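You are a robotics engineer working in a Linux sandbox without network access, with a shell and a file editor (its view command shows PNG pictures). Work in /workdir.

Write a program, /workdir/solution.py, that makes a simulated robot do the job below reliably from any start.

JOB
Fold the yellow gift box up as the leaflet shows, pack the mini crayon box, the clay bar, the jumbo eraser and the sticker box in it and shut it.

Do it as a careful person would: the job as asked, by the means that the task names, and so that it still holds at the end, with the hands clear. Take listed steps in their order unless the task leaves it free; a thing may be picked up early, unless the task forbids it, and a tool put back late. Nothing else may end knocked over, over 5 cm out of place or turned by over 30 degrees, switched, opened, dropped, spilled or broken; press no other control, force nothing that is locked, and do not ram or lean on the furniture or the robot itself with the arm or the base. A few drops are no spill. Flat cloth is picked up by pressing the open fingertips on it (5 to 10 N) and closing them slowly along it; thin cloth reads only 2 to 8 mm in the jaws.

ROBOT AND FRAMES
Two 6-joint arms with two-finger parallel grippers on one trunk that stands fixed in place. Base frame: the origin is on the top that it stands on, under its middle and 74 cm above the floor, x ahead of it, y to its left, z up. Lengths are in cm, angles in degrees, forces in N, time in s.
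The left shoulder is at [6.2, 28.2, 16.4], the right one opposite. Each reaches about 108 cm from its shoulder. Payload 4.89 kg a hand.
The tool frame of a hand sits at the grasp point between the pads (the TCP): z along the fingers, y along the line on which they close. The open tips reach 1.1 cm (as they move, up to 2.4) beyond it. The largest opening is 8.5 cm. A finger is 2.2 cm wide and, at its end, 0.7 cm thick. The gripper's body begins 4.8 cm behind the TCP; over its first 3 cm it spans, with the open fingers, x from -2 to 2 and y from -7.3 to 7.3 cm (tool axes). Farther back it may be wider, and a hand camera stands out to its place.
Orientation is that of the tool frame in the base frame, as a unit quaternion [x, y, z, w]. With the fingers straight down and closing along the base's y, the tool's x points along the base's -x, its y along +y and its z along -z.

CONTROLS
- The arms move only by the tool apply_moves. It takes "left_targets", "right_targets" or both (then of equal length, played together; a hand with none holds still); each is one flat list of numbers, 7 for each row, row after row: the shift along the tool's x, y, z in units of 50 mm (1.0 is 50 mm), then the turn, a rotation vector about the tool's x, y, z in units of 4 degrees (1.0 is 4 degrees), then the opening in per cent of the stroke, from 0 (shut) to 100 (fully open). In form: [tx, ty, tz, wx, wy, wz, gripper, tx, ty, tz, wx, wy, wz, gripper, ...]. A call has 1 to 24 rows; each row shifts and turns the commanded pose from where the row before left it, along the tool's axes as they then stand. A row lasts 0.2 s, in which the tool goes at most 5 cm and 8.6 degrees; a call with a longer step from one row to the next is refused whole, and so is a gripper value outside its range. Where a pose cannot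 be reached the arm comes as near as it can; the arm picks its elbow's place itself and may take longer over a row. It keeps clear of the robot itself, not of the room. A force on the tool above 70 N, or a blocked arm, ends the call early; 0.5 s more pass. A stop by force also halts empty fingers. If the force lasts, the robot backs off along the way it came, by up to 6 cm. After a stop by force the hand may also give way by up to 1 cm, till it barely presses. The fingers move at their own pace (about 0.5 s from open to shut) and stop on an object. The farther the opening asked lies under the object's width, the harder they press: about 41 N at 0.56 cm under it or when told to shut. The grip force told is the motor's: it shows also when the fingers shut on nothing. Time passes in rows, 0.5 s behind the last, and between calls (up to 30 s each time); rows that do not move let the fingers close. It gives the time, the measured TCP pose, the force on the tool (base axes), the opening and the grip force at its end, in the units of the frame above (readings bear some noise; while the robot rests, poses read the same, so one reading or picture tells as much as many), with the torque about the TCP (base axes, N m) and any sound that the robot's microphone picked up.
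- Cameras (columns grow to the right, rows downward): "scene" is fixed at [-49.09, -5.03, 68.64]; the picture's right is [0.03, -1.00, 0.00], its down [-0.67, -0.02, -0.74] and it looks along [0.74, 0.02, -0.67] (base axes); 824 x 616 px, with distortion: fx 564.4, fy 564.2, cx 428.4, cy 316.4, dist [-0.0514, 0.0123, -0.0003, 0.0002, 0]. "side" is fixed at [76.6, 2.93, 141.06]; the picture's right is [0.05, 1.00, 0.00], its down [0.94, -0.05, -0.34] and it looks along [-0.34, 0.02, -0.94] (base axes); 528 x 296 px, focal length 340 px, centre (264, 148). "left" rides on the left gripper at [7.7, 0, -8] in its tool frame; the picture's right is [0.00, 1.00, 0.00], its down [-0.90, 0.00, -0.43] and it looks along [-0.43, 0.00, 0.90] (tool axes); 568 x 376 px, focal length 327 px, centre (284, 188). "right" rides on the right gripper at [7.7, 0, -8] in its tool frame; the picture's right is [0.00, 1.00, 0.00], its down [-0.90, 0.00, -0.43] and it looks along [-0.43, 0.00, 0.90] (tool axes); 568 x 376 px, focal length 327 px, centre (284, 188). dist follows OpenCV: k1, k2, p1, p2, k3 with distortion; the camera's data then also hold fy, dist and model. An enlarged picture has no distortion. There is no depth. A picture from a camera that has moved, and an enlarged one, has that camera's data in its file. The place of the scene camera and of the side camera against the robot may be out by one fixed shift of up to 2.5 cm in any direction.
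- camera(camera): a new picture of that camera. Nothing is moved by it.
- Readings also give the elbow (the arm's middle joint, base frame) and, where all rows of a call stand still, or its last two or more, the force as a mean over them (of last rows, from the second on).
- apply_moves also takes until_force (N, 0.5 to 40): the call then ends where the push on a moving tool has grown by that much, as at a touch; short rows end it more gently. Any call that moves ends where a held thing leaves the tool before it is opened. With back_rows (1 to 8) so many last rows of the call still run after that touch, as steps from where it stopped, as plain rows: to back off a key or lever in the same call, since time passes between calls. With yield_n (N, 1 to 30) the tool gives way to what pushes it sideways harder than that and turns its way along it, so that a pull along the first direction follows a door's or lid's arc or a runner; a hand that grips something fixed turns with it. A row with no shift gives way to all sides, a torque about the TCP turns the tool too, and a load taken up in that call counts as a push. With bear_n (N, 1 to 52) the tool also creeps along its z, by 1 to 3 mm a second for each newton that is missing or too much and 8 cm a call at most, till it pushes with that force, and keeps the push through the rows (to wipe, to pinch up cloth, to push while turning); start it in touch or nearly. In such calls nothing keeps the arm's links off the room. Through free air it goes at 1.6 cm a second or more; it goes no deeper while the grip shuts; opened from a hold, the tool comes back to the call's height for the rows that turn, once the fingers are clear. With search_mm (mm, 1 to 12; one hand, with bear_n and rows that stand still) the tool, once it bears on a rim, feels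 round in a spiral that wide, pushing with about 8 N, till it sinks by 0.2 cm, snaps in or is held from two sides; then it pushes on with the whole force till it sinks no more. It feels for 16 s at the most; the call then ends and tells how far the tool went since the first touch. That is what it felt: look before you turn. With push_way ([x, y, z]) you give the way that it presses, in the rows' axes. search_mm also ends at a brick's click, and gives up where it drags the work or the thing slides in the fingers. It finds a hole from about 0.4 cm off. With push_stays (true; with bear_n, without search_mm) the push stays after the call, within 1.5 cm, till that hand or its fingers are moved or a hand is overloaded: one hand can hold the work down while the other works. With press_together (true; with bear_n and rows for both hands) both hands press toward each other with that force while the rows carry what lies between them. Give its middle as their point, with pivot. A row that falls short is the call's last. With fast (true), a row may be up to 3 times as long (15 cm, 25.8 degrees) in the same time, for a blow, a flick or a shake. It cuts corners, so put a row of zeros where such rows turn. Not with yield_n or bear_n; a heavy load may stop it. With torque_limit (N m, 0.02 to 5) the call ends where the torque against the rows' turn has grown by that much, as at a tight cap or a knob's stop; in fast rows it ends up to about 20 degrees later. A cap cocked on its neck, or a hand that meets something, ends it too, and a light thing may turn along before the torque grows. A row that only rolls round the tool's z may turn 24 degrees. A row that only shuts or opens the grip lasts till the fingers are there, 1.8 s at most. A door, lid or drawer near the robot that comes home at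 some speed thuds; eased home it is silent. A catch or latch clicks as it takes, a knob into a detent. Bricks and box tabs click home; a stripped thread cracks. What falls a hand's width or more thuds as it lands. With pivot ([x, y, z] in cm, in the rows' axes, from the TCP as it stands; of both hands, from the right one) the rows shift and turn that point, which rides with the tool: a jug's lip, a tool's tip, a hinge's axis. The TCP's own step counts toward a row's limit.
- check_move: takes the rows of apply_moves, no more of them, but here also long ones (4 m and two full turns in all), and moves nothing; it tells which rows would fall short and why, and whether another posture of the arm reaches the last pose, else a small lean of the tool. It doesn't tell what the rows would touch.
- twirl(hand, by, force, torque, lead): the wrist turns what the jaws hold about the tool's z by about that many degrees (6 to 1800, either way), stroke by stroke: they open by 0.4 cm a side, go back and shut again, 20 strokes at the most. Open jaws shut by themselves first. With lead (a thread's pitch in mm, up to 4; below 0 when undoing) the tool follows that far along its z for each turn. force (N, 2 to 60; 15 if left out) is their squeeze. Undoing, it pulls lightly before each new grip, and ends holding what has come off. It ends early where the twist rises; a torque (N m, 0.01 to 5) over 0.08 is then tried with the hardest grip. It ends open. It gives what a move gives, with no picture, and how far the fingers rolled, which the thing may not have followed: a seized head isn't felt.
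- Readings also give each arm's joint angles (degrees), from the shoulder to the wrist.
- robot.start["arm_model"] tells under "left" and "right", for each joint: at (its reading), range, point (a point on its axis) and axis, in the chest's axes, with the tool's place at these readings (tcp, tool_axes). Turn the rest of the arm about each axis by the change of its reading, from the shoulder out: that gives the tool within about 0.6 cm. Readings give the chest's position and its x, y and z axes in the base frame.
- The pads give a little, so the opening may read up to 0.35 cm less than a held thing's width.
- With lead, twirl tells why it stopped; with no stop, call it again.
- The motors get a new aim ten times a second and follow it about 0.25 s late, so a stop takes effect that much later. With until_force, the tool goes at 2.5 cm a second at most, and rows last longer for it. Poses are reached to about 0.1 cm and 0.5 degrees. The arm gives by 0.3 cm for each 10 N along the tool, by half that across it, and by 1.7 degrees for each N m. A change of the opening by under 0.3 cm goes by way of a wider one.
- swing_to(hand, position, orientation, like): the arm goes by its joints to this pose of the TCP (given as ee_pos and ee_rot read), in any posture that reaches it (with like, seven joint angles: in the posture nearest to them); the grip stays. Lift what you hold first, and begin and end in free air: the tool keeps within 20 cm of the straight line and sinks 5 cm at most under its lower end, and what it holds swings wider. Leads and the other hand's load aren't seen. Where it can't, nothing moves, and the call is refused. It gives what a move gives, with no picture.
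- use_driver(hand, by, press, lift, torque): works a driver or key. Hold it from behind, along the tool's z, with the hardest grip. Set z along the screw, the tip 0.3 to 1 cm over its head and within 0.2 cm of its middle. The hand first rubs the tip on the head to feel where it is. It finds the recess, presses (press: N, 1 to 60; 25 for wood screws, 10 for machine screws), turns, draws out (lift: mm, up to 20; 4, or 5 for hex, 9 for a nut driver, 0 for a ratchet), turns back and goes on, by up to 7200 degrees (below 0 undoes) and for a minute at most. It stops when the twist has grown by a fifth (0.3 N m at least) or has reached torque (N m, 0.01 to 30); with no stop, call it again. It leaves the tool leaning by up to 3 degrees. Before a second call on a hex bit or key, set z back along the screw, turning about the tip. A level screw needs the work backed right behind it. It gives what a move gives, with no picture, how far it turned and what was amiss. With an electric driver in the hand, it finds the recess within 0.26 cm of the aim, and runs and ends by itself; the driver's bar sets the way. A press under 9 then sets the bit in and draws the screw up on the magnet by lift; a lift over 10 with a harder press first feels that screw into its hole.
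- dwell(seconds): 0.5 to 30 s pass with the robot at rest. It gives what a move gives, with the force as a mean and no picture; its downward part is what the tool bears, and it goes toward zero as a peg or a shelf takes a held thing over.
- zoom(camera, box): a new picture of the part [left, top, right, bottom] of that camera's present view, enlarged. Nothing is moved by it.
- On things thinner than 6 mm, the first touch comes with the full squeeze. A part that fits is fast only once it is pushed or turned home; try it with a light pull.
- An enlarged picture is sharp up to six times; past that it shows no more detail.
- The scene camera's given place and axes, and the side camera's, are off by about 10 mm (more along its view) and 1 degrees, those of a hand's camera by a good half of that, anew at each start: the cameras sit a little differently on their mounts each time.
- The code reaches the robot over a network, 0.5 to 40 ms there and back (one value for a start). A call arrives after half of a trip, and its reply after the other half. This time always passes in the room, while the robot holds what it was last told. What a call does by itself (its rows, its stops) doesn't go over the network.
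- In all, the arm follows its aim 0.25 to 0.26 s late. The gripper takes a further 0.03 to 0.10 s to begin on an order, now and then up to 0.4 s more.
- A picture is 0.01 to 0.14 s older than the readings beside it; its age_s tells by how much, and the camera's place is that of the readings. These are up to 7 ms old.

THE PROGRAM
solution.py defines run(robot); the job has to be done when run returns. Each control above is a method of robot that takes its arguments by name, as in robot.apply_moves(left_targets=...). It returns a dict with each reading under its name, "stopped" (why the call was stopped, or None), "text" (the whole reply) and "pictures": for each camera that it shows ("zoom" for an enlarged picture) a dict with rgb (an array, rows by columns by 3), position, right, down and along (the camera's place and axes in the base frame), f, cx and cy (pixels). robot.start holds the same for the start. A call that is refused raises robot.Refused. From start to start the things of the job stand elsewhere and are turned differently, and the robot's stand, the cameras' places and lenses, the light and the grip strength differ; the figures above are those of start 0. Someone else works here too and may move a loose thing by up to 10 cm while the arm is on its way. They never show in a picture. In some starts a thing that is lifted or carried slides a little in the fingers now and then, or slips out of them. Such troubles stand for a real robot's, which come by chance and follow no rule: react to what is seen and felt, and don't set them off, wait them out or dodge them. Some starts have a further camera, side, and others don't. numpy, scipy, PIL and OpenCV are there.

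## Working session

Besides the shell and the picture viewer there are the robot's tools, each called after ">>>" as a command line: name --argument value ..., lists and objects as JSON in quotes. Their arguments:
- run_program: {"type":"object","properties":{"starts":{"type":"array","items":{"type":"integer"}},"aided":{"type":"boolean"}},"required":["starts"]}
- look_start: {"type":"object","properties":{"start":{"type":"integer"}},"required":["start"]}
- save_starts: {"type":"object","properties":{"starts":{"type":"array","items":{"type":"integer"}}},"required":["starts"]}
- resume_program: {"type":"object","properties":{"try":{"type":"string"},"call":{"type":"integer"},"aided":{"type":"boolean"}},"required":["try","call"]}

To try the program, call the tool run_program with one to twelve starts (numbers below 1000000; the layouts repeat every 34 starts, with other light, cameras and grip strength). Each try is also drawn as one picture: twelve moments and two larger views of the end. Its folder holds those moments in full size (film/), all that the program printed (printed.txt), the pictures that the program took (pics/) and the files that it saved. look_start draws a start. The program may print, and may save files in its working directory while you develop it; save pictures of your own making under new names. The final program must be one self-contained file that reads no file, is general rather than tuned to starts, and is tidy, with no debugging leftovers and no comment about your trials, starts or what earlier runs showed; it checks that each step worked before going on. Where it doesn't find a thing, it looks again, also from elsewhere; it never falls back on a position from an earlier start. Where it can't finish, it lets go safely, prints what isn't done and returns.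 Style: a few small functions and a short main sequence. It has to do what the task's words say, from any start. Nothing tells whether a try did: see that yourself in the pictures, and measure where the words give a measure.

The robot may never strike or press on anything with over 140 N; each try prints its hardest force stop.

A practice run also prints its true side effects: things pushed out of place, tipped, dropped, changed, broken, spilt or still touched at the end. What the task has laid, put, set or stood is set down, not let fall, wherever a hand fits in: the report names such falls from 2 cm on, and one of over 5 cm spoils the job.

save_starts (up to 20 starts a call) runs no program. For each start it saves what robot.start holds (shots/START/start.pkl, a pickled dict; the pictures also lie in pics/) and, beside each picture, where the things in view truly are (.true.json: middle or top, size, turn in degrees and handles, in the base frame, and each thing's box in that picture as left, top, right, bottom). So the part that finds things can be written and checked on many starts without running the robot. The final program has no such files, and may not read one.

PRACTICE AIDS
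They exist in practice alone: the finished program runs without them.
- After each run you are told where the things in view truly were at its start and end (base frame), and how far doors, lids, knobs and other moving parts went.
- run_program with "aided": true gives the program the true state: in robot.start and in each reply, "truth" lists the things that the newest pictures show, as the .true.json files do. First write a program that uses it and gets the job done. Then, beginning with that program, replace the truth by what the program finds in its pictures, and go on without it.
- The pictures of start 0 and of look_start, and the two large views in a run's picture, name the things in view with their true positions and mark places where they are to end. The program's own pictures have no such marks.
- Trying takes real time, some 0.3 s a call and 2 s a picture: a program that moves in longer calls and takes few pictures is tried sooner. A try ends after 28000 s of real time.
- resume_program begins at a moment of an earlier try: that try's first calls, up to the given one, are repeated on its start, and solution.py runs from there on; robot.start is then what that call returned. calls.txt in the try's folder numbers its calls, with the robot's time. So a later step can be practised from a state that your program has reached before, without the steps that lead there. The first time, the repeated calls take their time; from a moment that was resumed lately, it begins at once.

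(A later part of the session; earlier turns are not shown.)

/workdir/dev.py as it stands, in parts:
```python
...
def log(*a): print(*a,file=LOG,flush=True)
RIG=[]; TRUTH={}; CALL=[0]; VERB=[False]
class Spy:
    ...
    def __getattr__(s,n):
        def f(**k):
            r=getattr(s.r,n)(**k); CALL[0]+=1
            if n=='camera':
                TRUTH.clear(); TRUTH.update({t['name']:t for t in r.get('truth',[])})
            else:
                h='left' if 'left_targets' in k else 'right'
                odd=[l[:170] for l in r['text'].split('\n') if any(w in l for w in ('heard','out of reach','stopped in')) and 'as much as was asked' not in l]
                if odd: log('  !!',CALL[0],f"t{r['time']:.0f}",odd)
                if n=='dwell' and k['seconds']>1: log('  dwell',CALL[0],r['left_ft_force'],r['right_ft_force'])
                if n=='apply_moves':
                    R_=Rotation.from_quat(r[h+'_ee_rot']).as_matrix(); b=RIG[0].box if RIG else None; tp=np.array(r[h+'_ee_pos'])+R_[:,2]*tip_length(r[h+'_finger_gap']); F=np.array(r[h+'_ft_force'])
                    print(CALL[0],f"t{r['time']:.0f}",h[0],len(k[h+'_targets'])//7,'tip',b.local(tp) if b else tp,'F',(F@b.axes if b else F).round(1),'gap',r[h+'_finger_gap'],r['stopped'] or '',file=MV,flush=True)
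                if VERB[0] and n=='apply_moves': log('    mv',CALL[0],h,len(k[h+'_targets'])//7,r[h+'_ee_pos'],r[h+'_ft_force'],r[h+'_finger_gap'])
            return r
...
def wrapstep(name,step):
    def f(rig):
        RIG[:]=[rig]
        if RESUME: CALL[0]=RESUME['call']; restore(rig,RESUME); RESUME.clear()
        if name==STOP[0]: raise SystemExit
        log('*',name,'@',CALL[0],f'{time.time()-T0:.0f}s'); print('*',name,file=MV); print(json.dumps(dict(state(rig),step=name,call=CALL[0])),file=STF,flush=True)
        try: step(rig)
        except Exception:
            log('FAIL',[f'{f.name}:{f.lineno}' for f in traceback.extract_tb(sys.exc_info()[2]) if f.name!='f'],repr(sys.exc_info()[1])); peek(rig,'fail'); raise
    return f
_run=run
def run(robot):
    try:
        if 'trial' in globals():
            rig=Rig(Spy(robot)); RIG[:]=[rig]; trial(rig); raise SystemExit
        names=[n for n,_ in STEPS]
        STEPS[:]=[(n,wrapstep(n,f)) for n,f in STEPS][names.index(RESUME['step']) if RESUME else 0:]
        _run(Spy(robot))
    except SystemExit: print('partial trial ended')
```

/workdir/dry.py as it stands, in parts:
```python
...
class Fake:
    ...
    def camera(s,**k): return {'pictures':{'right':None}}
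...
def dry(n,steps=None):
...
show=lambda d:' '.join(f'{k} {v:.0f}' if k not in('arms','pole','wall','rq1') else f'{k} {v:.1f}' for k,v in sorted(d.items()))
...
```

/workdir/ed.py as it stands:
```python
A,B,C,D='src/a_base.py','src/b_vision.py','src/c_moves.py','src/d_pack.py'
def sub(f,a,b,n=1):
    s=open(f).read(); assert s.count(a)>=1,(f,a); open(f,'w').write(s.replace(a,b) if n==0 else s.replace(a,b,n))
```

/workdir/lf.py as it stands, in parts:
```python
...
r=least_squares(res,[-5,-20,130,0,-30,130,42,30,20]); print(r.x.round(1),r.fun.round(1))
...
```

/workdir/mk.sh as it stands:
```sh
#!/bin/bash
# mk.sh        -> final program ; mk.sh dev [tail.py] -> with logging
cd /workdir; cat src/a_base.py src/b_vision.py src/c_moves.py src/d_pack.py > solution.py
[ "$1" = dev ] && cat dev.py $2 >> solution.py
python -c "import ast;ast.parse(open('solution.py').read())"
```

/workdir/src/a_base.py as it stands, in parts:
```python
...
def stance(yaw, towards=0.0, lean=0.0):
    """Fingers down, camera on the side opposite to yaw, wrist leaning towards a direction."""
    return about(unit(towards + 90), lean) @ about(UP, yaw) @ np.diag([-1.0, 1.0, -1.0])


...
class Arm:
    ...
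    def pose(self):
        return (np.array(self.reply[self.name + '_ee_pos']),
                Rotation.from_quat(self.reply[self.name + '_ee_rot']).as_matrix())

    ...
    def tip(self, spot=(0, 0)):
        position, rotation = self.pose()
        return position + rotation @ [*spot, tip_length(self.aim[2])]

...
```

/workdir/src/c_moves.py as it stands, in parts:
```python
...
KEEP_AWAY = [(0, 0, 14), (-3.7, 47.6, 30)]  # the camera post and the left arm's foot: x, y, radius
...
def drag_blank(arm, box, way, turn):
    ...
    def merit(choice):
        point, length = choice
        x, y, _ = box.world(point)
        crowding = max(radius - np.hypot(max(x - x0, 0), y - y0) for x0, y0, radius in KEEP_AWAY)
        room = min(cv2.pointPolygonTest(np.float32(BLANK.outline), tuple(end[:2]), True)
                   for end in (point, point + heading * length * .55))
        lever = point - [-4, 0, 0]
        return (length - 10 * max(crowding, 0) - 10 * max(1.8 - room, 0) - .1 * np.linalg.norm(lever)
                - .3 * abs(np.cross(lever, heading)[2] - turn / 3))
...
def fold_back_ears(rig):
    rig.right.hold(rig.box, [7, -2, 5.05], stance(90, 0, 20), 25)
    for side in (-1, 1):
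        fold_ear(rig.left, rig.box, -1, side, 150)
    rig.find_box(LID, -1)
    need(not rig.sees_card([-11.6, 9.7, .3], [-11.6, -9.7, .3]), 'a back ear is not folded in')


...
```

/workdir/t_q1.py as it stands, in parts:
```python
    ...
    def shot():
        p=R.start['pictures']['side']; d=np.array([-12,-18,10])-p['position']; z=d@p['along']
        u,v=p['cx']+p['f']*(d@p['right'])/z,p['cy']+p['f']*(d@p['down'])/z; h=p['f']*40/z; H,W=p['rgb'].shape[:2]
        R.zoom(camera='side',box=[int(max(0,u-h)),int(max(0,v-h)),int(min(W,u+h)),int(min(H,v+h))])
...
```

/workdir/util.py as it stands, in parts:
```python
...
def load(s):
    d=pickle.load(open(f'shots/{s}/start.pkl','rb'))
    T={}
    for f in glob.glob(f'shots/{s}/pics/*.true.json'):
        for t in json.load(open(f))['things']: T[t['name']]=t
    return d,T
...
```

```bash
cd /workdir && python - <<'E'
from ed import *
sub(C,"[7, -2, 5.05], stance(90, 0, 20)","[7, -5, 5.05], stance(90, -45, 42)")
E
./mk.sh; time python dry.py; time python dry.py all
```

```text
find the tray          arms 23.7 lq1 -1 pole 15.6 q3 121 q3lo 64 q6 136 rows 62 rq1 30.0 self 9 smax 73
slide the tray aside   arms 4.9 lq1 55 pole 6.2 q3 121 q3lo 74 q6 62 rows 68 rq1 18.9 self 9 smax 62
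lay out the flat box   arms 16.6 lq1 38 pole 12.6 q3 139 q3lo 77 q6 159 rows 280 rq1 30.0 self 8 smax 58
raise the right side w arms 3.7 lq1 25 pole 16.5 q3 133 q3lo 83 q6 140 rows 187 rq1 25.0 self 9 smax 58 wall 0.1
raise the left side wa arms 2.9 lq1 28 pole 16.5 q3 136 q3lo 110 q6 101 rows 156 rq1 23.8 self 9 smax 58 wall 0.8
fold in the front ears arms 3.8 lq1 42 pole 11.2 q3 142 q3lo 73 q6 153 rows 139 rq1 31.6 self 8 smax 56 wall 1.6
raise the front wall   arms 2.3 lq1 37 pole 14.2 q3 142 q3lo 75 q6 144 rows 198 rq1 31.6 self 8 smax 53 wall 1.6 right [-6.  1. 11.] [-3.  1. 19.] 0.0 0.0
lock the inner wall    arms 1.3 lq1 33 pole 14.4 q3 142 q3lo 72 q6 102 rows 169 rq1 31.6 self 8 smax 59 wall 1.6 left [6. 3. 3.] [-2.  2. 10.] 0.0 0.0
fold in the back ears  arms 4.0 lq1 55 pole 7.3 q3 144 q3lo 81 q6 100 rows 163 rq1 22.6 self 8 smax 66
crease the back wall   arms 2.2 lq1 60 pole 3.1 q3 150 q3lo 98 q6 158 rows 166 rq1 28.6 self 5 smax 58 wall 0.6 left [-10.   9.   9.] [-18.   3.  12.] 0.0 0.0
fold the right flap of arms 3.2 lq1 40 pole 14.1 q3 149 q3lo 109 q6 103 rows 188 rq1 32.3 self 9 smax 58 wall 0.6
fold the left flap of  arms 3.2 lq1 42 pole 13.5 q3 150 q3lo 109 q6 123 rows 189 rq1 30.0 self 9 smax 58 wall 0.6
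fold the tuck          arms 2.3 lq1 62 pole 3.2 q3 140 q3lo 109 q6 120 rows 195 rq1 30.0 self 9 smax 48 wall 1.3 left [-26.   4.   5.] [-15.   1.  13.] 0.0 0.0
tip the box back       arms 24.7 lq1 29 pole 16.2 q3 121 q3lo 80 q6 159 rows 76 rq1 30.0 self 9 smax 58
pack the mini crayon b arms 17.0 pole 14.7 q3 133 q3lo 93 q6 101 rows 55 rq1 32.0 self 9 smax 58
pack the clay bar      arms 22.9 pole 16.1 q3 144 q3lo 99 q6 101 rows 56 rq1 26.8 self 9 smax 58
pack the jumbo eraser  arms 16.5 pole 15.3 q3 136 q3lo 84 q6 101 rows 57 rq1 30.1 self 9 smax 59
pack the sticker box   arms 22.0 pole 16.5 q3 148 q3lo 90 q6 101 rows 58 rq1 25.2 self 6 smax 58
shut the lid           arms 0.4 lq1 63 pole 3.1 q3 130 q3lo 83 q6 165 rows 185 rq1 30.0 self 5 smax 65 left [5. 4. 9.] [11. -3. 18.] 0.0 0.0
push the box aside     arms 21.7 lq1 36 pole 13.7 q3 129 q3lo 73 q6 62 rows 67 rq1 24.8 self 9 smax 62
slide the tray back    arms 4.2 lq1 55 pole 6.2 q3 121 q3lo 74 q6 62 rows 78 rq1 18.9 self 9 smax 62
0 tray [ 49. -12.   2.] arms 4.9 lq1 55 pole 6.2 q3 139 q3lo 64 q6 159 rows 280 rq1 30.0 self 8 smax 62
1 tray [ 41. -10.  11.] arms 4.9 lq1 55 pole 6.2 q3 149 q3lo 64 q6 159 rows 355 rq1 30.0 self 8 smax 58
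2 tray [44. -2. 81.] arms 4.9 lq1 55 pole 6.2 q3 154 q3lo 64 q6 159 rows 374 rq1 30.0 self 8 smax 58
3 tray [33.  2. 14.] arms 4.9 lq1 55 pole 6.2 q3 149 q3lo 64 q6 159 rows 294 rq1 30.0 self 8 smax 58
4 tray [ 31. -12.  62.] arms 3.0 lq1 60 pole 6.2 q3 154 q3lo 64 q6 159 rows 377 rq1 30.0 self 7 smax 58
5 tray [39. -4.  4.] arms 4.9 lq1 55 pole 6.2 q3 143 q3lo 64 q6 159 rows 289 rq1 30.0 self 8 smax 58
6 tray [ 28.   2. -46.] arms 4.9 lq1 55 pole 6.2 q3 150 q3lo 64 q6 159 rows 420 rq1 30.0 self 8 smax 58
7 tray [29. -8. 90.] arms 2.6 lq1 62 pole 6.2 q3 150 q3lo 64 q6 157 rows 368 rq1 30.0 self 8 smax 58
8 tray [39. -5. 92.] arms 4.9 lq1 57 pole 6.2 q3 149 q3lo 64 q6 159 rows 300 rq1 30.0 self 8 smax 58
9 tray [40. -3. 30.] arms 4.9 lq1 55 pole 6.2 q3 150 q3lo 64 q6 159 rows 364 rq1 30.0 self 8 smax 58
10 tray [ 34.   6. -64.] arms 4.9 lq1 55 pole 6.2 q3 157 q3lo 64 q6 159 rows 390 rq1 30.0 self 5 smax 58
11 tray [ 46.  -3. -55.] arms 4.9 lq1 55 pole 6.2 q3 149 q3lo 64 q6 159 rows 360 rq1 30.0 self 8 smax 58
12 tray [ 41. -18.  52.] arms 4.9 lq1 56 pole 6.2 q3 140 q3lo 64 q6 159 rows 287 rq1 30.0 self 8 smax 59
13 tray [ 39. -13.   0.] arms 4.9 lq1 55 pole 6.2 q3 143 q3lo 64 q6 159 rows 288 rq1 30.0 self 9 smax 58
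14 tray [31. -9. 44.] arms 4.9 lq1 56 pole 6.2 q3 148 q3lo 64 q6 159 rows 306 rq1 30.0 self 8 smax 58
15 tray [ 40. -12.  63.] arms 4.9 lq1 56 pole 6.2 q3 149 q3lo 64 q6 159 rows 300 rq1 30.0 self 8 smax 58
16 tray [ 39. -19.  50.] arms 4.9 lq1 57 pole 6.2 q3 149 q3lo 64 q6 159 rows 349 rq1 30.0 self 8 smax 58
17 tray [ 40.  -1. -49.] arms 4.9 lq1 55 pole 6.2 q3 157 q3lo 64 q6 159 rows 389 rq1 30.0 self 5 smax 58
18 tray [ 36. -13.   6.] arms 4.9 lq1 55 pole 6.2 q3 144 q3lo 64 q6 163 rows 239 rq1 30.0 self 9 smax 58
19 tray [ 56. -10. -68.] arms 4.9 lq1 55 pole 6.2 q3 129 q3lo 58 q6 161 rows 170 rq1 30.0 self 9 smax 66
20 tray [ 31.  -7. -37.] arms 4.9 lq1 55 pole 6.2 q3 150 q3lo 64 q6 159 rows 427 rq1 30.0 self 8 smax 58
21 tray [ 35. -10. -54.] arms 4.9 lq1 55 pole 6.2 q3 150 q3lo 64 q6 159 rows 357 rq1 30.0 self 8 smax 58
22 tray [ 48.  -7. -66.] arms 4.9 lq1 55 pole 6.2 q3 139 q3lo 64 q6 159 rows 288 rq1 30.0 self 8 smax 59
23 tray [31. -6. -6.] arms 4.9 lq1 55 pole 6.2 q3 149 q3lo 64 q6 159 rows 370 rq1 30.0 self 8 smax 58
24 tray [30.  0. 80.] arms 3.7 lq1 59 pole 6.2 q3 150 q3lo 64 q6 158 rows 375 rq1 30.0 self 8 smax 58
25 tray [ 36. -10.  63.] arms 4.9 lq1 57 pole 6.2 q3 150 q3lo 64 q6 159 rows 363 rq1 30.0 self 8 smax 58
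26 tray [ 36.  -4. -69.] arms 4.9 lq1 55 pole 6.2 q3 148 q3lo 64 q6 159 rows 292 rq1 30.0 self 8 smax 58
27 tray [46. -5. 51.] arms 4.9 lq1 55 pole 6.2 q3 147 q3lo 64 q6 159 rows 292 rq1 30.0 self 8 smax 58
28 tray [41. -5. 82.] arms 4.9 lq1 56 pole 6.2 q3 149 q3lo 64 q6 159 rows 358 rq1 30.0 self 8 smax 58
29 tray [ 28.  -8. -39.] arms 4.9 lq1 73 pole -0.9 q3 146 q3lo 64 q6 159 rows 373 rq1 30.0 self 6 smax 58
30 tray [ 22.   0. -55.] arms 4.9 lq1 55 pole 6.2 q3 150 q3lo 64 q6 159 rows 355 rq1 30.0 self 8 smax 58
31 tray [ 31.  -9. -81.] arms 4.9 lq1 55 pole 6.2 q3 150 q3lo 64 q6 159 rows 434 rq1 30.0 self 8 smax 58
32 tray [38. -8. 40.] arms 4.9 lq1 55 pole 6.2 q3 146 q3lo 64 q6 159 rows 303 rq1 30.0 self 8 smax 58
33 tray [ 25.  -5. -68.] arms 4.9 lq1 55 pole 6.2 q3 149 q3lo 64 q6 159 rows 360 rq1 30.0 self 8 smax 58
real	0m9.072s
user	0m7.411s
sys	0m1.862s

real	0m34.134s
user	0m53.382s
sys	0m14.058s
```

```bash
cd /workdir && cat > /tmp/d29.py <<'E'
import sys
sys.argv=['x','y']
src=open('dry.py').read().split("if len(sys.argv)<2:")[0]
exec(src)
_d=drag_blank0
def dd(arm,box,way,turn):
    _d(arm,box,way,turn); print('drag',box.pose.round(0),way.round(0),round(turn),'tip',arm.tip().round(0),show(arm.robot.stat[arm.robot.step]))
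drag_blank0=dd
_t=turn_blank0
def tt(arm,box,by):
    _t(arm,box,by); print('turn',box.pose.round(0),round(by),'tip',arm.tip().round(0),show(arm.robot.stat[arm.robot.step]))
turn_blank0=tt
S,W=dry(29,['tray','flat box','push'])
for k,d in S.items(): print(k,show(d))
E
PYTHONPATH=. python /tmp/d29.py
```

```text
Traceback (most recent call last):
  File "/tmp/d29.py", line 4, in <module>
    exec(src)
    ~~~~^^^^^
  File "<string>", line 3, in <module>
  File "/workdir/util.py", line 1, in <module>
    import pickle,json,glob,os,cv2,numpy as np
ModuleNotFoundError: No module named 'cv2'
```

```bash
cd /workdir && echo $PYTHONPATH; cp /tmp/d29.py d29.py; python d29.py
```

```text
drag [  8.  17. -14.] [ 33. -19.   0.] 26 tip [6. 7. 0.] arms 16.6 lq1 73 pole -0.9 q3 146 q3lo 95 q6 67 rows 62 rq1 26.8 self 6 smax 58
drag [ 18.  11. -14.] [ 22. -13.   0.] 26 tip [27. -5.  0.] arms 14.7 lq1 73 pole -0.9 q3 146 q3lo 95 q6 75 rows 133 rq1 26.8 self 6 smax 58
drag [ 29.   5. -14.] [12. -7.  0.] 26 tip [33. -9.  0.] arms 11.9 lq1 73 pole -0.9 q3 146 q3lo 90 q6 76 rows 201 rq1 27.9 self 6 smax 58
turn [ 39.  -1. -14.] 29 tip [56. -0.  0.] arms 10.6 lq1 73 pole -0.9 q3 146 q3lo 88 q6 76 rows 268 rq1 30.0 self 6 smax 58
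drag [39.  5. 12.] [ 2. -5.  0.] 0 tip [37. -2.  0.] arms 10.6 lq1 73 pole -0.9 q3 146 q3lo 88 q6 85 rows 326 rq1 30.0 self 6 smax 58
find the tray arms 23.4 lq1 -2 pole 15.6 q3 130 q3lo 64 q6 156 rows 60 rq1 30.0 self 9 smax 59
slide the tray aside arms 4.9 lq1 55 pole 6.2 q3 123 q3lo 87 q6 62 rows 66 rq1 30.0 self 9 smax 58
lay out the flat box arms 10.6 lq1 73 pole -0.9 q3 146 q3lo 77 q6 159 rows 373 rq1 30.0 self 6 smax 58
push the box aside arms 21.7 lq1 39 pole 12.5 q3 137 q3lo 80 q6 62 rows 72 rq1 30.0 self 9 smax 58
slide the tray back arms 4.9 lq1 55 pole 6.2 q3 123 q3lo 87 q6 62 rows 70 rq1 30.0 self 9 smax 58
```

```bash
cd /workdir && OLD='(0, 0, 14)' NEW='(0, 2, 15)' python dry.py all | awk '{print}' | sed 's/tray \[.*\]//' | cut -c1-80 | awk '$7<6.1 || $9>152 || $5>58'
```

```text
2  arms 4.9 lq1 55 pole 6.2 q3 154 q3lo 64 q6 159 rows 374 rq1 30.0 self 8 smax 
4  arms 3.0 lq1 60 pole 6.2 q3 154 q3lo 64 q6 159 rows 377 rq1 30.0 self 7 smax 
7  arms 2.6 lq1 62 pole 6.2 q3 150 q3lo 64 q6 157 rows 368 rq1 30.0 self 8 smax 
10  arms 4.9 lq1 55 pole 6.2 q3 157 q3lo 64 q6 159 rows 390 rq1 30.0 self 5 smax
17  arms 4.9 lq1 55 pole 6.2 q3 157 q3lo 64 q6 159 rows 389 rq1 30.0 self 5 smax
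24  arms 3.7 lq1 59 pole 6.2 q3 150 q3lo 64 q6 158 rows 375 rq1 30.0 self 8 smax
29  arms 4.9 lq1 78 pole -0.0 q3 150 q3lo 64 q6 159 rows 376 rq1 30.0 self 3 sma
```

```bash
cd /workdir && python - <<'E'
from ed import *
sub(C,"crowding = max(radius - np.hypot(max(x - x0, 0), y - y0) for x0, y0, radius in KEEP_AWAY)","crowding = max(4 - x, *(radius - np.hypot(x - x0, y - y0) for x0, y0, radius in KEEP_AWAY))")
E
./mk.sh; python dry.py all | sed 's/tray \[.*\]//' | cut -c1-80 | awk '$7<6.1 || $9>152 || $5>58'; python d29.py
```

```text
2  arms 4.9 lq1 55 pole 6.2 q3 154 q3lo 64 q6 159 rows 374 rq1 30.0 self 8 smax 
4  arms 3.0 lq1 60 pole 6.2 q3 154 q3lo 64 q6 159 rows 377 rq1 30.0 self 7 smax 
7  arms 2.6 lq1 62 pole 6.2 q3 150 q3lo 64 q6 157 rows 368 rq1 30.0 self 8 smax 
10  arms 4.9 lq1 55 pole 6.2 q3 157 q3lo 64 q6 159 rows 390 rq1 30.0 self 5 smax
17  arms 4.9 lq1 55 pole 6.2 q3 157 q3lo 64 q6 159 rows 389 rq1 30.0 self 5 smax
24  arms 3.7 lq1 59 pole 6.2 q3 150 q3lo 64 q6 158 rows 375 rq1 30.0 self 8 smax
29  arms 4.9 lq1 55 pole 4.2 q3 143 q3lo 64 q6 159 rows 369 rq1 30.0 self 9 smax
drag [  8.  17. -14.] [ 33. -19.   0.] 26 tip [17.  6.  0.] arms 16.6 lq1 55 pole 4.2 q3 143 q3lo 95 q6 75 rows 60 rq1 26.8 self 9 smax 58
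drag [ 18.  11. -14.] [ 22. -13.   0.] 26 tip [27. -5.  0.] arms 14.7 lq1 55 pole 4.2 q3 143 q3lo 95 q6 75 rows 129 rq1 26.8 self 9 smax 58
drag [ 29.   5. -14.] [12. -7.  0.] 26 tip [33. -9.  0.] arms 11.9 lq1 55 pole 4.2 q3 143 q3lo 90 q6 76 rows 197 rq1 27.9 self 9 smax 58
turn [ 39.  -1. -14.] 29 tip [56. -0.  0.] arms 10.6 lq1 55 pole 4.2 q3 143 q3lo 88 q6 76 rows 264 rq1 30.0 self 9 smax 58
drag [39.  5. 12.] [ 2. -5.  0.] 0 tip [37. -2.  0.] arms 10.6 lq1 55 pole 4.2 q3 143 q3lo 88 q6 85 rows 322 rq1 30.0 self 9 smax 58
find the tray arms 23.4 lq1 -2 pole 15.6 q3 130 q3lo 64 q6 156 rows 60 rq1 30.0 self 9 smax 59
slide the tray aside arms 4.9 lq1 55 pole 6.2 q3 123 q3lo 87 q6 62 rows 66 rq1 30.0 self 9 smax 58
lay out the flat box arms 10.6 lq1 55 pole 4.2 q3 143 q3lo 77 q6 159 rows 369 rq1 30.0 self 9 smax 58
push the box aside arms 21.7 lq1 39 pole 12.5 q3 137 q3lo 80 q6 62 rows 72 rq1 30.0 self 9 smax 58
slide the tray back arms 4.9 lq1 55 pole 6.2 q3 123 q3lo 87 q6 62 rows 70 rq1 30.0 self 9 smax 58
```

```bash
cd /workdir && python - <<'E'
from ed import *
f='dev.py'
sub(f,"""                h='left' if 'left_targets' in k else 'right'
""","""                h='left' if 'left_targets' in k else 'right'
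                if 'right_joint angles' in r: Q1[0]=max(Q1[0],r['right_joint angles'][0]); Q1[1]=max(Q1[1],r['left_joint angles'][0])
""")
sub(f,"RIG=[]; TRUTH={}","Q1=[-999,-999]; RIG=[]; TRUTH={}")
sub(f,"        try: step(rig)\n","        try: Q1[:]=-999,-999; step(rig); log('  q1',Q1)\n")
sub(f,"""_run=run
""","""def shot(R):
    if 'side' not in R.start['pictures']: return
    p=R.start['pictures']['side']; d=np.array([-12,-18,10])-p['position']; z=d@p['along']
    u,v=p['cx']+p['f']*(d@p['right'])/z,p['cy']+p['f']*(d@p['down'])/z; h=p['f']*40/z; H,W=p['rgb'].shape[:2]
    R.zoom(camera='side',box=[int(max(0,u-h)),int(max(0,v-h)),int(min(W,u+h)),int(min(H,v+h))])
_run=run
""")
sub(f,"        _run(Spy(robot))\n","""        spy=Spy(robot); fresh=not RESUME
        if fresh: shot(spy)
        try: _run(spy)
        finally:
            if fresh: shot(spy); spy.camera(camera='scene')
""")
sub(f,"if n=='camera':","if n=='zoom': pass\n            elif n=='camera':")
E
./mk.sh dev; python - <<'E'
from util import load
print([s for s in range(40) if 'side' in load(s)[0]['pictures']])
E
```

```text
[0, 1, 2, 3, 4, 5, 6, 7, 8, 9, 10, 11, 12, 13, 14, 15, 16, 17, 18, 19, 20, 21, 22, 23, 24, 25, 26, 27, 28, 29, 30, 31, 32, 33, 34, 35, 36, 37, 38, 39]
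```

>>> run_program --starts '[21,20,5,18,32,19,29,10,7,4,0,17]' --aided true

```text
start 21: the program ran to its end; ended at 846 s after 462 calls; force stops 0; side effects: kit tray was pushed out of place; picture: runs/069_start21/film.png
truly, at the start (base frame, cm): yellow gift box middle [18.2, 24.7, 0.2], turned 143.0 degrees; mini crayon box middle [35.0, -3.7, 1.3], turned -54.0 degrees; yellow gift box inside top [18.1, 24.6, 0.3], turned 143.0 degrees; clay bar middle [40.3, -11.0, 1.3], turned -54.0 degrees; jumbo eraser middle [28.8, -8.1, 1.2], turned -54.0 degrees; sticker box middle [34.0, -15.5, 1.3], turned -54.0 degrees; yellow gift box left front ear middle [32.9, 25.9, 0.2], turned to -0.0 degrees (shut 90.0, open 0.0); yellow gift box inner wall middle [27.2, 36.8, 0.2], turned to -0.0 degrees (shut 90.0, open 0.0)
truly, at the end (base frame, cm): yellow gift box middle [45.9, 0.0, 0.2], turned 85.0 degrees; mini crayon box middle [42.2, 0.2, 1.2], turned -85.0 degrees; yellow gift box inside top [45.7, 0.1, 0.3], turned 85.0 degrees; clay bar middle [42.1, -5.1, 1.9], turned -161.0 degrees; jumbo eraser middle [28.7, -32.5, 1.2], turned 4.0 degrees; sticker box middle [37.7, -31.9, 1.3], turned 4.0 degrees; yellow gift box right lid wing middle [31.4, 9.4, 8.9], turned to 91.8 degrees (shut 90.0, open 0.0); yellow gift box right side middle [46.6, 8.7, 2.6], turned to 90.1 degrees (shut 90.0, open 0.0); blue goods tray middle [33.0, -28.2, 0.6], turned 4.0 degrees; yellow gift box right back ear middle [39.6, 6.5, 2.5], turned to 90.3 degrees (shut 90.0, open 0.0); yellow gift box right front ear middle [53.1, 5.2, 2.5], turned to 89.6 degrees (shut 90.0, open 0.0); yellow gift box lid middle [29.8, 1.4, 7.3], turned to -0.1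 degrees (shut 90.0, open 0.0); yellow gift box lid flap middle [24.8, 1.8, 13.4], turned to 57.7 degrees (shut 90.0, open 0.0); yellow gift box left lid wing middle [30.0, -6.9, 8.9], turned to 90.6 degrees (shut 90.0, open 0.0); yellow gift box wall top middle [52.7, -0.5, 5.0], turned to 88.7 degrees (shut 90.0, open 0.0); yellow gift box back wall middle [36.8, 0.8, 1.7], turned to 38.7 degrees (shut 90.0, open 0.0)
truly, parts that move: yellow gift box left front ear turns from 90 (shut) to 0 (open) degrees: -0 at the start, -56.9 to 141.7 on the way, 89.6 at the end; yellow gift box inner wall turns from 90 (shut) to 0 (open) degrees: -0 at the start, -2.8 to 115.1 on the way, 90.4 at the end; yellow gift box wall top turns from 90 (shut) to 0 (open) degrees: -0 at the start, -0 to 97.5 on the way, 88.7 at the end; yellow gift box front wall turns from 90 (shut) to 0 (open) degrees: -0 at the start, -0.1 to 90.5 on the way, 89.4 at the end; yellow gift box left side turns from 90 (shut) to 0 (open) degrees: 0 at the start, 0 to 154.1 on the way, 91.2 at the end; yellow gift box left back ear turns from 90 (shut) to 0 (open) degrees: 0 at the start, -56.8 to 153.6 on the way, 88.3 at the end; yellow gift box right front ear turns from 90 (shut) to 0 (open) degrees: -0 at the start, -39.7 to 140.1 on the way, 89.6 at the end; yellow gift box back wall turns from 90 (shut) to 0 (open) degrees: -0 at the start, -1.9 to 87 on the way, 38.7 at the end
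Trouble: the right arm cannot reach its pose.
Trouble: the right arm cannot reach its pose.
Trouble: the right arm cannot reach its pose.
Trouble: the right arm cannot reach its pose.
Not done: pack the jumbo eraser, pack the sticker box, shut the lid, push the box aside, slide the tray back.

start 20: the program ran to its end; ended at 955 s after 484 calls; force stops 0; side effects: none; picture: runs/069_start20/film.png
truly, at the start (base frame, cm): yellow gift box middle [3.0, 22.3, 0.2], turned 145.0 degrees; mini crayon box middle [32.1, -12.4, 1.3], turned 143.0 degrees; yellow gift box inside top [2.9, 22.1, 0.3], turned 145.0 degrees; clay bar middle [24.9, -6.9, 1.3], turned 143.0 degrees; jumbo eraser middle [36.7, -6.2, 1.2], turned 143.0 degrees; sticker box middle [29.6, -0.8, 1.3], turned 143.0 degrees
truly, at the end (base frame, cm): yellow gift box middle [15.0, 13.7, 0.2], turned 62.0 degrees; mini crayon box middle [13.5, 16.9, 1.2], turned 62.0 degrees; yellow gift box inside top [14.9, 13.8, 0.3], turned 62.0 degrees; clay bar middle [10.6, 11.9, 1.2], turned 62.0 degrees; jumbo eraser middle [18.5, 15.0, 1.1], turned 62.0 degrees; sticker box middle [16.0, 10.0, 1.2], turned 62.0 degrees; yellow gift box right side middle [19.1, 21.3, 2.6], turned to 90.1 degrees (shut 90.0, open 0.0); yellow gift box right lid wing middle [18.5, 21.1, 3.2], turned to 90.0 degrees (shut 90.0, open 0.0); yellow gift box wall top middle [21.1, 10.5, 5.0], turned to 89.9 degrees (shut 90.0, open 0.0); yellow gift box front wall middle [21.4, 10.3, 2.6], turned to 89.4 degrees (shut 90.0, open 0.0); yellow gift box lid flap middle [20.4, 10.9, 3.1], turned to 87.2 degrees (shut 90.0, open 0.0); yellow gift box inner wall middle [20.8, 10.7, 2.6], turned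 to 89.2 degrees (shut 90.0, open 0.0); yellow gift box lid middle [14.4, 14.0, 5.0], turned to 92.4 degrees (shut 90.0, open 0.0); yellow gift box right back ear middle [11.8, 22.2, 2.5], turned to 89.4 degrees (shut 90.0, open 0.0); yellow gift box left front ear middle [18.4, 5.4, 2.6], turned to 89.6 degrees (shut 90.0, open 0.0); blue goods tray middle [30.8, -6.6, 0.6], turned 143.0 degrees
truly, parts that move: yellow gift box left front ear turns from 90 (shut) to 0 (open) degrees: -0 at the start, -51.5 to 142 on the way, 89.6 at the end; yellow gift box inner wall turns from 90 (shut) to 0 (open) degrees: 0 at the start, -0.4 to 105.1 on the way, 89.2 at the end; yellow gift box wall top turns from 90 (shut) to 0 (open) degrees: -0 at the start, -0.1 to 97.4 on the way, 89.9 at the end; yellow gift box left side turns from 90 (shut) to 0 (open) degrees: 0 at the start, 0 to 152.6 on the way, 90 at the end; yellow gift box front wall turns from 90 (shut) to 0 (open) degrees: -0 at the start, -0.1 to 90.6 on the way, 89.4 at the end; yellow gift box left back ear turns from 90 (shut) to 0 (open) degrees: 0 at the start, -51.5 to 155 on the way, 89.4 at the end; yellow gift box left lid wing turns from 90 (shut) to 0 (open) degrees: 0 at the start, 0 to 159 on the way, 92.9 at the end; yellow gift box back wall turns from 90 (shut) to 0 (open) degrees: -0 at the start, -1.4 to 87.3 on the way, 87.3 at the end
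Trouble: the right arm cannot reach its pose.
The box is folded, packed and shut.

start 5: the program ran to its end; ended at 939 s after 484 calls; force stops 0; side effects: none; picture: runs/069_start5/film.png
truly, at the start (base frame, cm): yellow gift box middle [13.1, 13.1, 0.2], turned 115.0 degrees; mini crayon box middle [34.2, -0.5, 1.3], turned 4.0 degrees; yellow gift box inside top [12.9, 13.0, 0.3], turned 115.0 degrees; clay bar middle [43.2, 0.2, 1.3], turned 4.0 degrees; jumbo eraser middle [34.8, -8.2, 1.2], turned 4.0 degrees; sticker box middle [43.8, -7.5, 1.3], turned 4.0 degrees; yellow gift box inner wall middle [26.7, 19.4, 0.2], turned to 0.0 degrees (shut 90.0, open 0.0); yellow gift box wall top middle [24.3, 18.3, 0.2], turned to -0.0 degrees (shut 90.0, open 0.0); blue goods tray middle [39.0, -3.8, 0.6], turned 4.0 degrees; yellow gift box left front ear middle [26.6, 7.1, 0.2], turned to -0.0 degrees (shut 90.0, open 0.0); yellow gift box front wall middle [21.8, 17.1, 0.2], turned to -0.0 degrees (shut 90.0, open 0.0); yellow gift box right front ear middle [17.3, 27.2, 0.2], turned to -0.0 degrees (shut 90.0, open 0.0)
truly, at the end (base frame, cm): yellow gift box middle [17.3, 13.5, 0.2], turned 63.0 degrees; mini crayon box middle [14.1, 14.9, 1.2], turned -107.0 degrees; yellow gift box inside top [17.2, 13.6, 0.3], turned 63.0 degrees; clay bar middle [12.4, 11.0, 2.0], turned 69.0 degrees; jumbo eraser middle [20.8, 14.7, 1.1], turned 62.0 degrees; sticker box middle [18.1, 9.7, 1.2], turned 63.0 degrees; yellow gift box right front ear middle [26.0, 15.6, 2.6], turned to 89.6 degrees (shut 90.0, open 0.0); yellow gift box right side middle [21.2, 21.3, 2.6], turned to 90.0 degrees (shut 90.0, open 0.0); yellow gift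 box right lid wing middle [20.6, 21.0, 3.1], turned to 90.4 degrees (shut 90.0, open 0.0); yellow gift box wall top middle [23.5, 10.5, 4.9], turned to 91.2 degrees (shut 90.0, open 0.0); yellow gift box front wall middle [23.8, 10.3, 2.6], turned to 89.4 degrees (shut 90.0, open 0.0); yellow gift box lid flap middle [22.7, 10.8, 3.0], turned to 86.9 degrees (shut 90.0, open 0.0); yellow gift box inner wall middle [23.1, 10.6, 2.6], turned to 87.9 degrees (shut 90.0, open 0.0); yellow gift box lid middle [16.7, 13.9, 5.0], turned to 92.6 degrees (shut 90.0, open 0.0); yellow gift box right back ear middle [13.9, 21.9, 2.6], turned to 89.4 degrees (shut 90.0, open 0.0); yellow gift box left front ear middle [20.9, 5.3, 2.6], turned to 89.6 degrees (shut 90.0, open 0.0)
truly, parts that move: yellow gift box inner wall turns from 90 (shut) to 0 (open) degrees: 0 at the start, -3.6 to 115 on the way, 87.9 at the end; yellow gift box wall top turns from 90 (shut) to 0 (open) degrees: -0 at the start, -0 to 97.3 on the way, 91.2 at the end; yellow gift box left front ear turns from 90 (shut) to 0 (open) degrees: -0 at the start, -53.5 to 143 on the way, 89.6 at the end; yellow gift box front wall turns from 90 (shut) to 0 (open) degrees: -0 at the start, -0.1 to 90.5 on the way, 89.4 at the end; yellow gift box right front ear turns from 90 (shut) to 0 (open) degrees: -0 at the start, -49.7 to 137.8 on the way, 89.6 at the end; yellow gift box right side turns from 90 (shut) to 0 (open) degrees: 0 at the start, 0 to 152.1 on the way, 90 at the end; yellow gift box left side turns from 90 (shut) to 0 (open) degrees: 0 at the start, 0 to 153.2 on the way, 89.6 at the end; yellow gift box left back ear turns from 90 (shut) to 0 (open) degrees: 0 at the start, -53.5 to 156.2 on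 the way, 89.4 at the end
Trouble: the right arm cannot reach its pose.
Trouble: the right arm cannot reach its pose.
Trouble: the right arm cannot reach its pose.
The box is folded, packed and shut.

start 18: the program ran to its end; ended at 783 s after 419 calls; force stops 0; side effects: kit tray was pushed out of place; picture: runs/069_start18/film.png
truly, at the start (base frame, cm): yellow gift box middle [14.7, 17.9, 0.2], turned 98.0 degrees; mini crayon box middle [31.3, -10.0, 1.3], turned 6.0 degrees; yellow gift box inside top [14.5, 17.8, 0.3], turned 98.0 degrees; clay bar middle [40.2, -9.1, 1.3], turned 6.0 degrees; jumbo eraser middle [32.0, -17.7, 1.2], turned 6.0 degrees; sticker box middle [41.0, -16.8, 1.3], turned 6.0 degrees; blue goods tray middle [36.1, -13.2, 0.6], turned 6.0 degrees; yellow gift box inner wall middle [29.5, 20.1, 0.2], turned to 0.0 degrees (shut 90.0, open 0.0); yellow gift box wall top middle [26.8, 19.7, 0.2], turned to -0.0 degrees (shut 90.0, open 0.0); yellow gift box left front ear middle [25.9, 8.4, 0.2], turned to -0.0 degrees (shut 90.0, open 0.0); yellow gift box front wall middle [24.1, 19.3, 0.2], turned to -0.0 degrees (shut 90.0, open 0.0)
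truly, at the end (base frame, cm): yellow gift box middle [45.8, -0.6, 0.2], turned 87.0 degrees; mini crayon box middle [42.6, 0.0, 1.2], turned 93.0 degrees; yellow gift box inside top [45.7, -0.6, 0.3], turned 87.0 degrees; clay bar middle [42.2, -4.3, 2.0], turned 86.0 degrees; jumbo eraser middle [28.8, -32.7, 1.2], turned 4.0 degrees; sticker box middle [37.8, -32.0, 1.3], turned 4.0 degrees; yellow gift box right lid wing middle [30.9, 8.1, 8.8], turned to 93.5 degrees (shut 90.0, open 0.0); yellow gift box right side middle [46.2, 8.0, 2.6], turned to 90.4 degrees (shut 90.0, open 0.0); blue goods tray middle [33.0, -28.4, 0.6], turned 4.0 degrees; yellow gift box right back ear middle [39.3, 5.6, 2.5], turned to 89.9 degrees (shut 90.0, open 0.0); yellow gift box right front ear middle [52.9, 4.8, 2.5], turned to 89.6 degrees (shut 90.0, open 0.0); yellow gift box left lid wing middle [30.2, -8.0, 8.8], turned to 93.8 degrees (shut 90.0, open 0.0); yellow gift box lid middle [29.7, 0.1, 7.2], turned to -0.3 degrees (shut 90.0, open 0.0); yellow gift box wall top middle [52.7, -0.9, 5.0], turned to 89.8 degrees (shut 90.0, open 0.0); yellow gift box lid flap middle [24.7, 0.3, 13.2], turned to 58.9 degrees (shut 90.0, open 0.0); yellow gift box back wall middle [36.8, -0.2, 1.6], turned to 38.2 degrees (shut 90.0, open 0.0)
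truly, parts that move: yellow gift box inner wall turns from 90 (shut) to 0 (open) degrees: 0 at the start, -2.3 to 109.3 on the way, 89.4 at the end; yellow gift box wall top turns from 90 (shut) to 0 (open) degrees: -0 at the start, -0 to 98 on the way, 89.8 at the end; yellow gift box left front ear turns from 90 (shut) to 0 (open) degrees: -0 at the start, -44.4 to 142.3 on the way, 89.6 at the end; yellow gift box front wall turns from 90 (shut) to 0 (open) degrees: -0 at the start, -0.1 to 90.6 on the way, 89.4 at the end; yellow gift box right front ear turns from 90 (shut) to 0 (open) degrees: -0 at the start, -51.9 to 138.4 on the way, 89.6 at the end; yellow gift box right side turns from 90 (shut) to 0 (open) degrees: 0 at the start, 0 to 152.7 on the way, 90.4 at the end; yellow gift box left side turns from 90 (shut) to 0 (open) degrees: 0 at the start, 0 to 150.7 on the way, 90.1 at the end; yellow gift box left back ear turns from 90 (shut) to 0 (open) degrees: 0 at the start, -44.3 to 154.7 on the way, 89 at the end
Trouble: the right arm cannot reach its pose.
Trouble: the right arm cannot reach its pose.
Trouble: the right arm cannot reach its pose.
Trouble: the right arm cannot reach its pose.
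Not done: pack the jumbo eraser, pack the sticker box, shut the lid, push the box aside, slide the tray back.

start 32: the program ran to its end; ended at 925 s after 466 calls; force stops 0; side effects: none; picture: runs/069_start32/film.png
truly, at the start (base frame, cm): yellow gift box middle [22.5, 18.0, 0.2], turned 156.0 degrees; mini crayon box middle [44.0, -8.1, 1.3], turned -140.0 degrees; yellow gift box inside top [22.4, 17.9, 0.3], turned 156.0 degrees; clay bar middle [37.1, -13.9, 1.3], turned -140.0 degrees; jumbo eraser middle [39.1, -2.2, 1.2], turned -140.0 degrees; sticker box middle [32.2, -8.0, 1.3], turned -140.0 degrees; yellow gift box left front ear middle [36.6, 22.3, 0.2], turned to -0.0 degrees (shut 90.0, open 0.0); blue goods tray middle [38.2, -8.2, 0.6], turned -140.0 degrees
truly, at the end (base frame, cm): yellow gift box middle [19.0, 11.6, 0.2], turned 62.0 degrees; mini crayon box middle [17.7, 15.1, 1.2], turned -118.0 degrees; yellow gift box inside top [18.9, 11.6, 0.3], turned 62.0 degrees; clay bar middle [14.5, 10.0, 1.2], turned -117.0 degrees; jumbo eraser middle [22.9, 12.9, 1.1], turned -118.0 degrees; sticker box middle [20.0, 8.0, 1.2], turned -117.0 degrees; yellow gift box right front ear middle [27.8, 13.4, 2.5], turned to 89.6 degrees (shut 90.0, open 0.0); yellow gift box right side middle [23.1, 19.2, 2.6], turned to 90.4 degrees (shut 90.0, open 0.0); yellow gift box right lid wing middle [22.5, 19.0, 3.0], turned to 90.5 degrees (shut 90.0, open 0.0); yellow gift box wall top middle [25.1, 8.3, 5.0], turned to 89.4 degrees (shut 90.0, open 0.0); yellow gift box front wall middle [25.4, 8.2, 2.6], turned to 89.4 degrees (shut 90.0, open 0.0); yellow gift box inner wall middle [24.7, 8.5, 2.6], turned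 to 89.8 degrees (shut 90.0, open 0.0); yellow gift box lid flap middle [24.4, 8.7, 2.8], turned to 86.0 degrees (shut 90.0, open 0.0); yellow gift box right back ear middle [15.8, 20.0, 2.5], turned to 89.4 degrees (shut 90.0, open 0.0); yellow gift box lid middle [18.4, 11.9, 4.8], turned to 93.6 degrees (shut 90.0, open 0.0); blue goods tray middle [37.5, -8.4, 0.6], turned -140.0 degrees
truly, parts that move: yellow gift box left front ear turns from 90 (shut) to 0 (open) degrees: -0 at the start, -43.5 to 135.5 on the way, 89.6 at the end; yellow gift box inner wall turns from 90 (shut) to 0 (open) degrees: -0 at the start, -1.9 to 120 on the way, 89.8 at the end; yellow gift box wall top turns from 90 (shut) to 0 (open) degrees: -0 at the start, -2.5 to 97.5 on the way, 89.4 at the end; yellow gift box front wall turns from 90 (shut) to 0 (open) degrees: -0 at the start, -1.8 to 90.6 on the way, 89.4 at the end; yellow gift box left side turns from 90 (shut) to 0 (open) degrees: 0 at the start, 0 to 150.4 on the way, 89.7 at the end; yellow gift box right front ear turns from 90 (shut) to 0 (open) degrees: -0 at the start, -57 to 142.4 on the way, 89.6 at the end; yellow gift box left back ear turns from 90 (shut) to 0 (open) degrees: 0 at the start, -43.5 to 151.6 on the way, 89.4 at the end; yellow gift box right side turns from 90 (shut) to 0 (open) degrees: 0 at the start, 0 to 154.2 on the way, 90.4 at the end
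The box is folded, packed and shut.

start 19: the program ran to its end; ended at 766 s after 407 calls; force stops 0; side effects: kit tray was pushed out of place; picture: runs/069_start19/film.png
truly, at the start (base frame, cm): yellow gift box middle [21.2, 7.2, 0.2], turned 100.0 degrees; mini crayon box middle [57.4, -4.0, 1.3], turned -68.0 degrees; yellow gift box inside top [21.0, 7.1, 0.3], turned 100.0 degrees; clay bar middle [60.8, -12.3, 1.3], turned -68.0 degrees; jumbo eraser middle [50.2, -6.9, 1.2], turned -68.0 degrees; sticker box middle [53.7, -15.2, 1.3], turned -68.0 degrees; blue goods tray middle [55.6, -9.5, 0.6], turned -68.0 degrees; yellow gift box inner wall middle [35.9, 9.9, 0.2], turned to 0.0 degrees (shut 90.0, open 0.0); yellow gift box wall top middle [33.3, 9.4, 0.2], turned to -0.0 degrees (shut 90.0, open 0.0); yellow gift box right front ear middle [28.8, 19.8, 0.2], turned to -0.0 degrees (shut 90.0, open 0.0); yellow gift box front wall middle [30.6, 8.9, 0.2], turned to -0.0 degrees (shut 90.0, open 0.0)
truly, at the end (base frame, cm): yellow gift box middle [45.7, -0.3, 0.2], turned 84.0 degrees; mini crayon box middle [41.9, 0.0, 1.2], turned -87.0 degrees; yellow gift box inside top [45.5, -0.3, 0.3], turned 84.0 degrees; clay bar middle [42.1, -4.1, 2.0], turned 88.0 degrees; jumbo eraser middle [28.6, -32.2, 1.2], turned 4.0 degrees; sticker box middle [37.6, -31.7, 1.3], turned 3.0 degrees; yellow gift box right lid wing middle [31.3, 9.3, 8.9], turned to 92.7 degrees (shut 90.0, open 0.0); yellow gift box right side middle [46.5, 8.3, 2.6], turned to 90.4 degrees (shut 90.0, open 0.0); blue goods tray middle [32.8, -28.0, 0.6], turned 3.0 degrees; yellow gift box right back ear middle [39.5, 6.3, 2.5], turned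 to 90.8 degrees (shut 90.0, open 0.0); yellow gift box right front ear middle [53.1, 4.7, 2.5], turned to 89.6 degrees (shut 90.0, open 0.0); yellow gift box lid flap middle [24.6, 1.8, 13.3], turned to 57.5 degrees (shut 90.0, open 0.0); yellow gift box lid middle [29.6, 1.3, 7.3], turned to -0.2 degrees (shut 90.0, open 0.0); yellow gift box left lid wing middle [29.7, -6.9, 8.9], turned to 92.7 degrees (shut 90.0, open 0.0); yellow gift box wall top middle [52.5, -1.0, 5.0], turned to 87.9 degrees (shut 90.0, open 0.0); yellow gift box back wall middle [36.7, 0.6, 1.7], turned to 38.5 degrees (shut 90.0, open 0.0)
truly, parts that move: yellow gift box inner wall turns from 90 (shut) to 0 (open) degrees: 0 at the start, -1.9 to 110.2 on the way, 91.3 at the end; yellow gift box wall top turns from 90 (shut) to 0 (open) degrees: -0 at the start, -0 to 97.4 on the way, 87.9 at the end; yellow gift box right front ear turns from 90 (shut) to 0 (open) degrees: -0 at the start, -32.1 to 140.4 on the way, 89.6 at the end; yellow gift box front wall turns from 90 (shut) to 0 (open) degrees: -0 at the start, -0.1 to 90.6 on the way, 89.4 at the end; yellow gift box right side turns from 90 (shut) to 0 (open) degrees: 0 at the start, 0 to 147.7 on the way, 90.4 at the end; yellow gift box left front ear turns from 90 (shut) to 0 (open) degrees: -0 at the start, -62.8 to 140.9 on the way, 89.6 at the end; yellow gift box right back ear turns from 90 (shut) to 0 (open) degrees: 0 at the start, -32 to 156.7 on the way, 90.8 at the end; yellow gift box left side turns from 90 (shut) to 0 (open) degrees: 0 at the start, 0 to 155.9 on the way, 89.9 at the end
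Trouble: the right arm cannot reach its pose.
Trouble: the right arm cannot reach its pose.
Trouble: the right arm cannot reach its pose.
Trouble: the right arm cannot reach its pose.
Not done: pack the jumbo eraser, pack the sticker box, shut the lid, push the box aside, slide the tray back.

start 29: the program ran to its end; ended at 778 s after 420 calls; force stops 0; side effects: kit tray was pushed out of place; picture: runs/069_start29/film.png
truly, at the start (base frame, cm): yellow gift box middle [8.0, 16.6, 0.2], turned 76.0 degrees; mini crayon box middle [26.3, -1.8, 1.3], turned -39.0 degrees; yellow gift box inside top [7.8, 16.7, 0.3], turned 76.0 degrees; clay bar middle [33.3, -7.5, 1.3], turned -39.0 degrees; jumbo eraser middle [21.4, -7.7, 1.2], turned -39.0 degrees; sticker box middle [28.4, -13.4, 1.3], turned -39.0 degrees; blue goods tray middle [27.5, -7.5, 0.6], turned -39.0 degrees
truly, at the end (base frame, cm): yellow gift box middle [45.5, -1.8, 0.2], turned 94.0 degrees; mini crayon box middle [32.1, -26.0, 1.3], turned 5.0 degrees; yellow gift box inside top [45.4, -1.8, 0.3], turned 94.0 degrees; clay bar middle [37.0, -24.4, 1.3], turned 2.0 degrees; jumbo eraser middle [28.7, -32.6, 1.2], turned 4.0 degrees; sticker box middle [37.6, -32.0, 1.3], turned 3.0 degrees; yellow gift box right side middle [44.9, 6.8, 2.6], turned to 89.9 degrees (shut 90.0, open 0.0); blue goods tray middle [33.0, -28.3, 0.6], turned 4.0 degrees; yellow gift box right lid wing middle [29.6, 5.1, 8.8], turned to 92.6 degrees (shut 90.0, open 0.0); yellow gift box left lid wing middle [30.8, -11.1, 8.8], turned to 91.6 degrees (shut 90.0, open 0.0); yellow gift box right front ear middle [51.9, 4.4, 2.6], turned to 89.6 degrees (shut 90.0, open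 0.0); yellow gift box right back ear middle [38.2, 3.6, 2.6], turned to 89.4 degrees (shut 90.0, open 0.0); yellow gift box wall top middle [52.4, -1.3, 4.9], turned to 91.2 degrees (shut 90.0, open 0.0); yellow gift box left side middle [46.2, -10.5, 2.6], turned to 89.8 degrees (shut 90.0, open 0.0); yellow gift box left back ear middle [39.1, -8.3, 2.6], turned to 87.4 degrees (shut 90.0, open 0.0); yellow gift box inner wall middle [52.0, -1.3, 2.6], turned to 87.9 degrees (shut 90.0, open 0.0)
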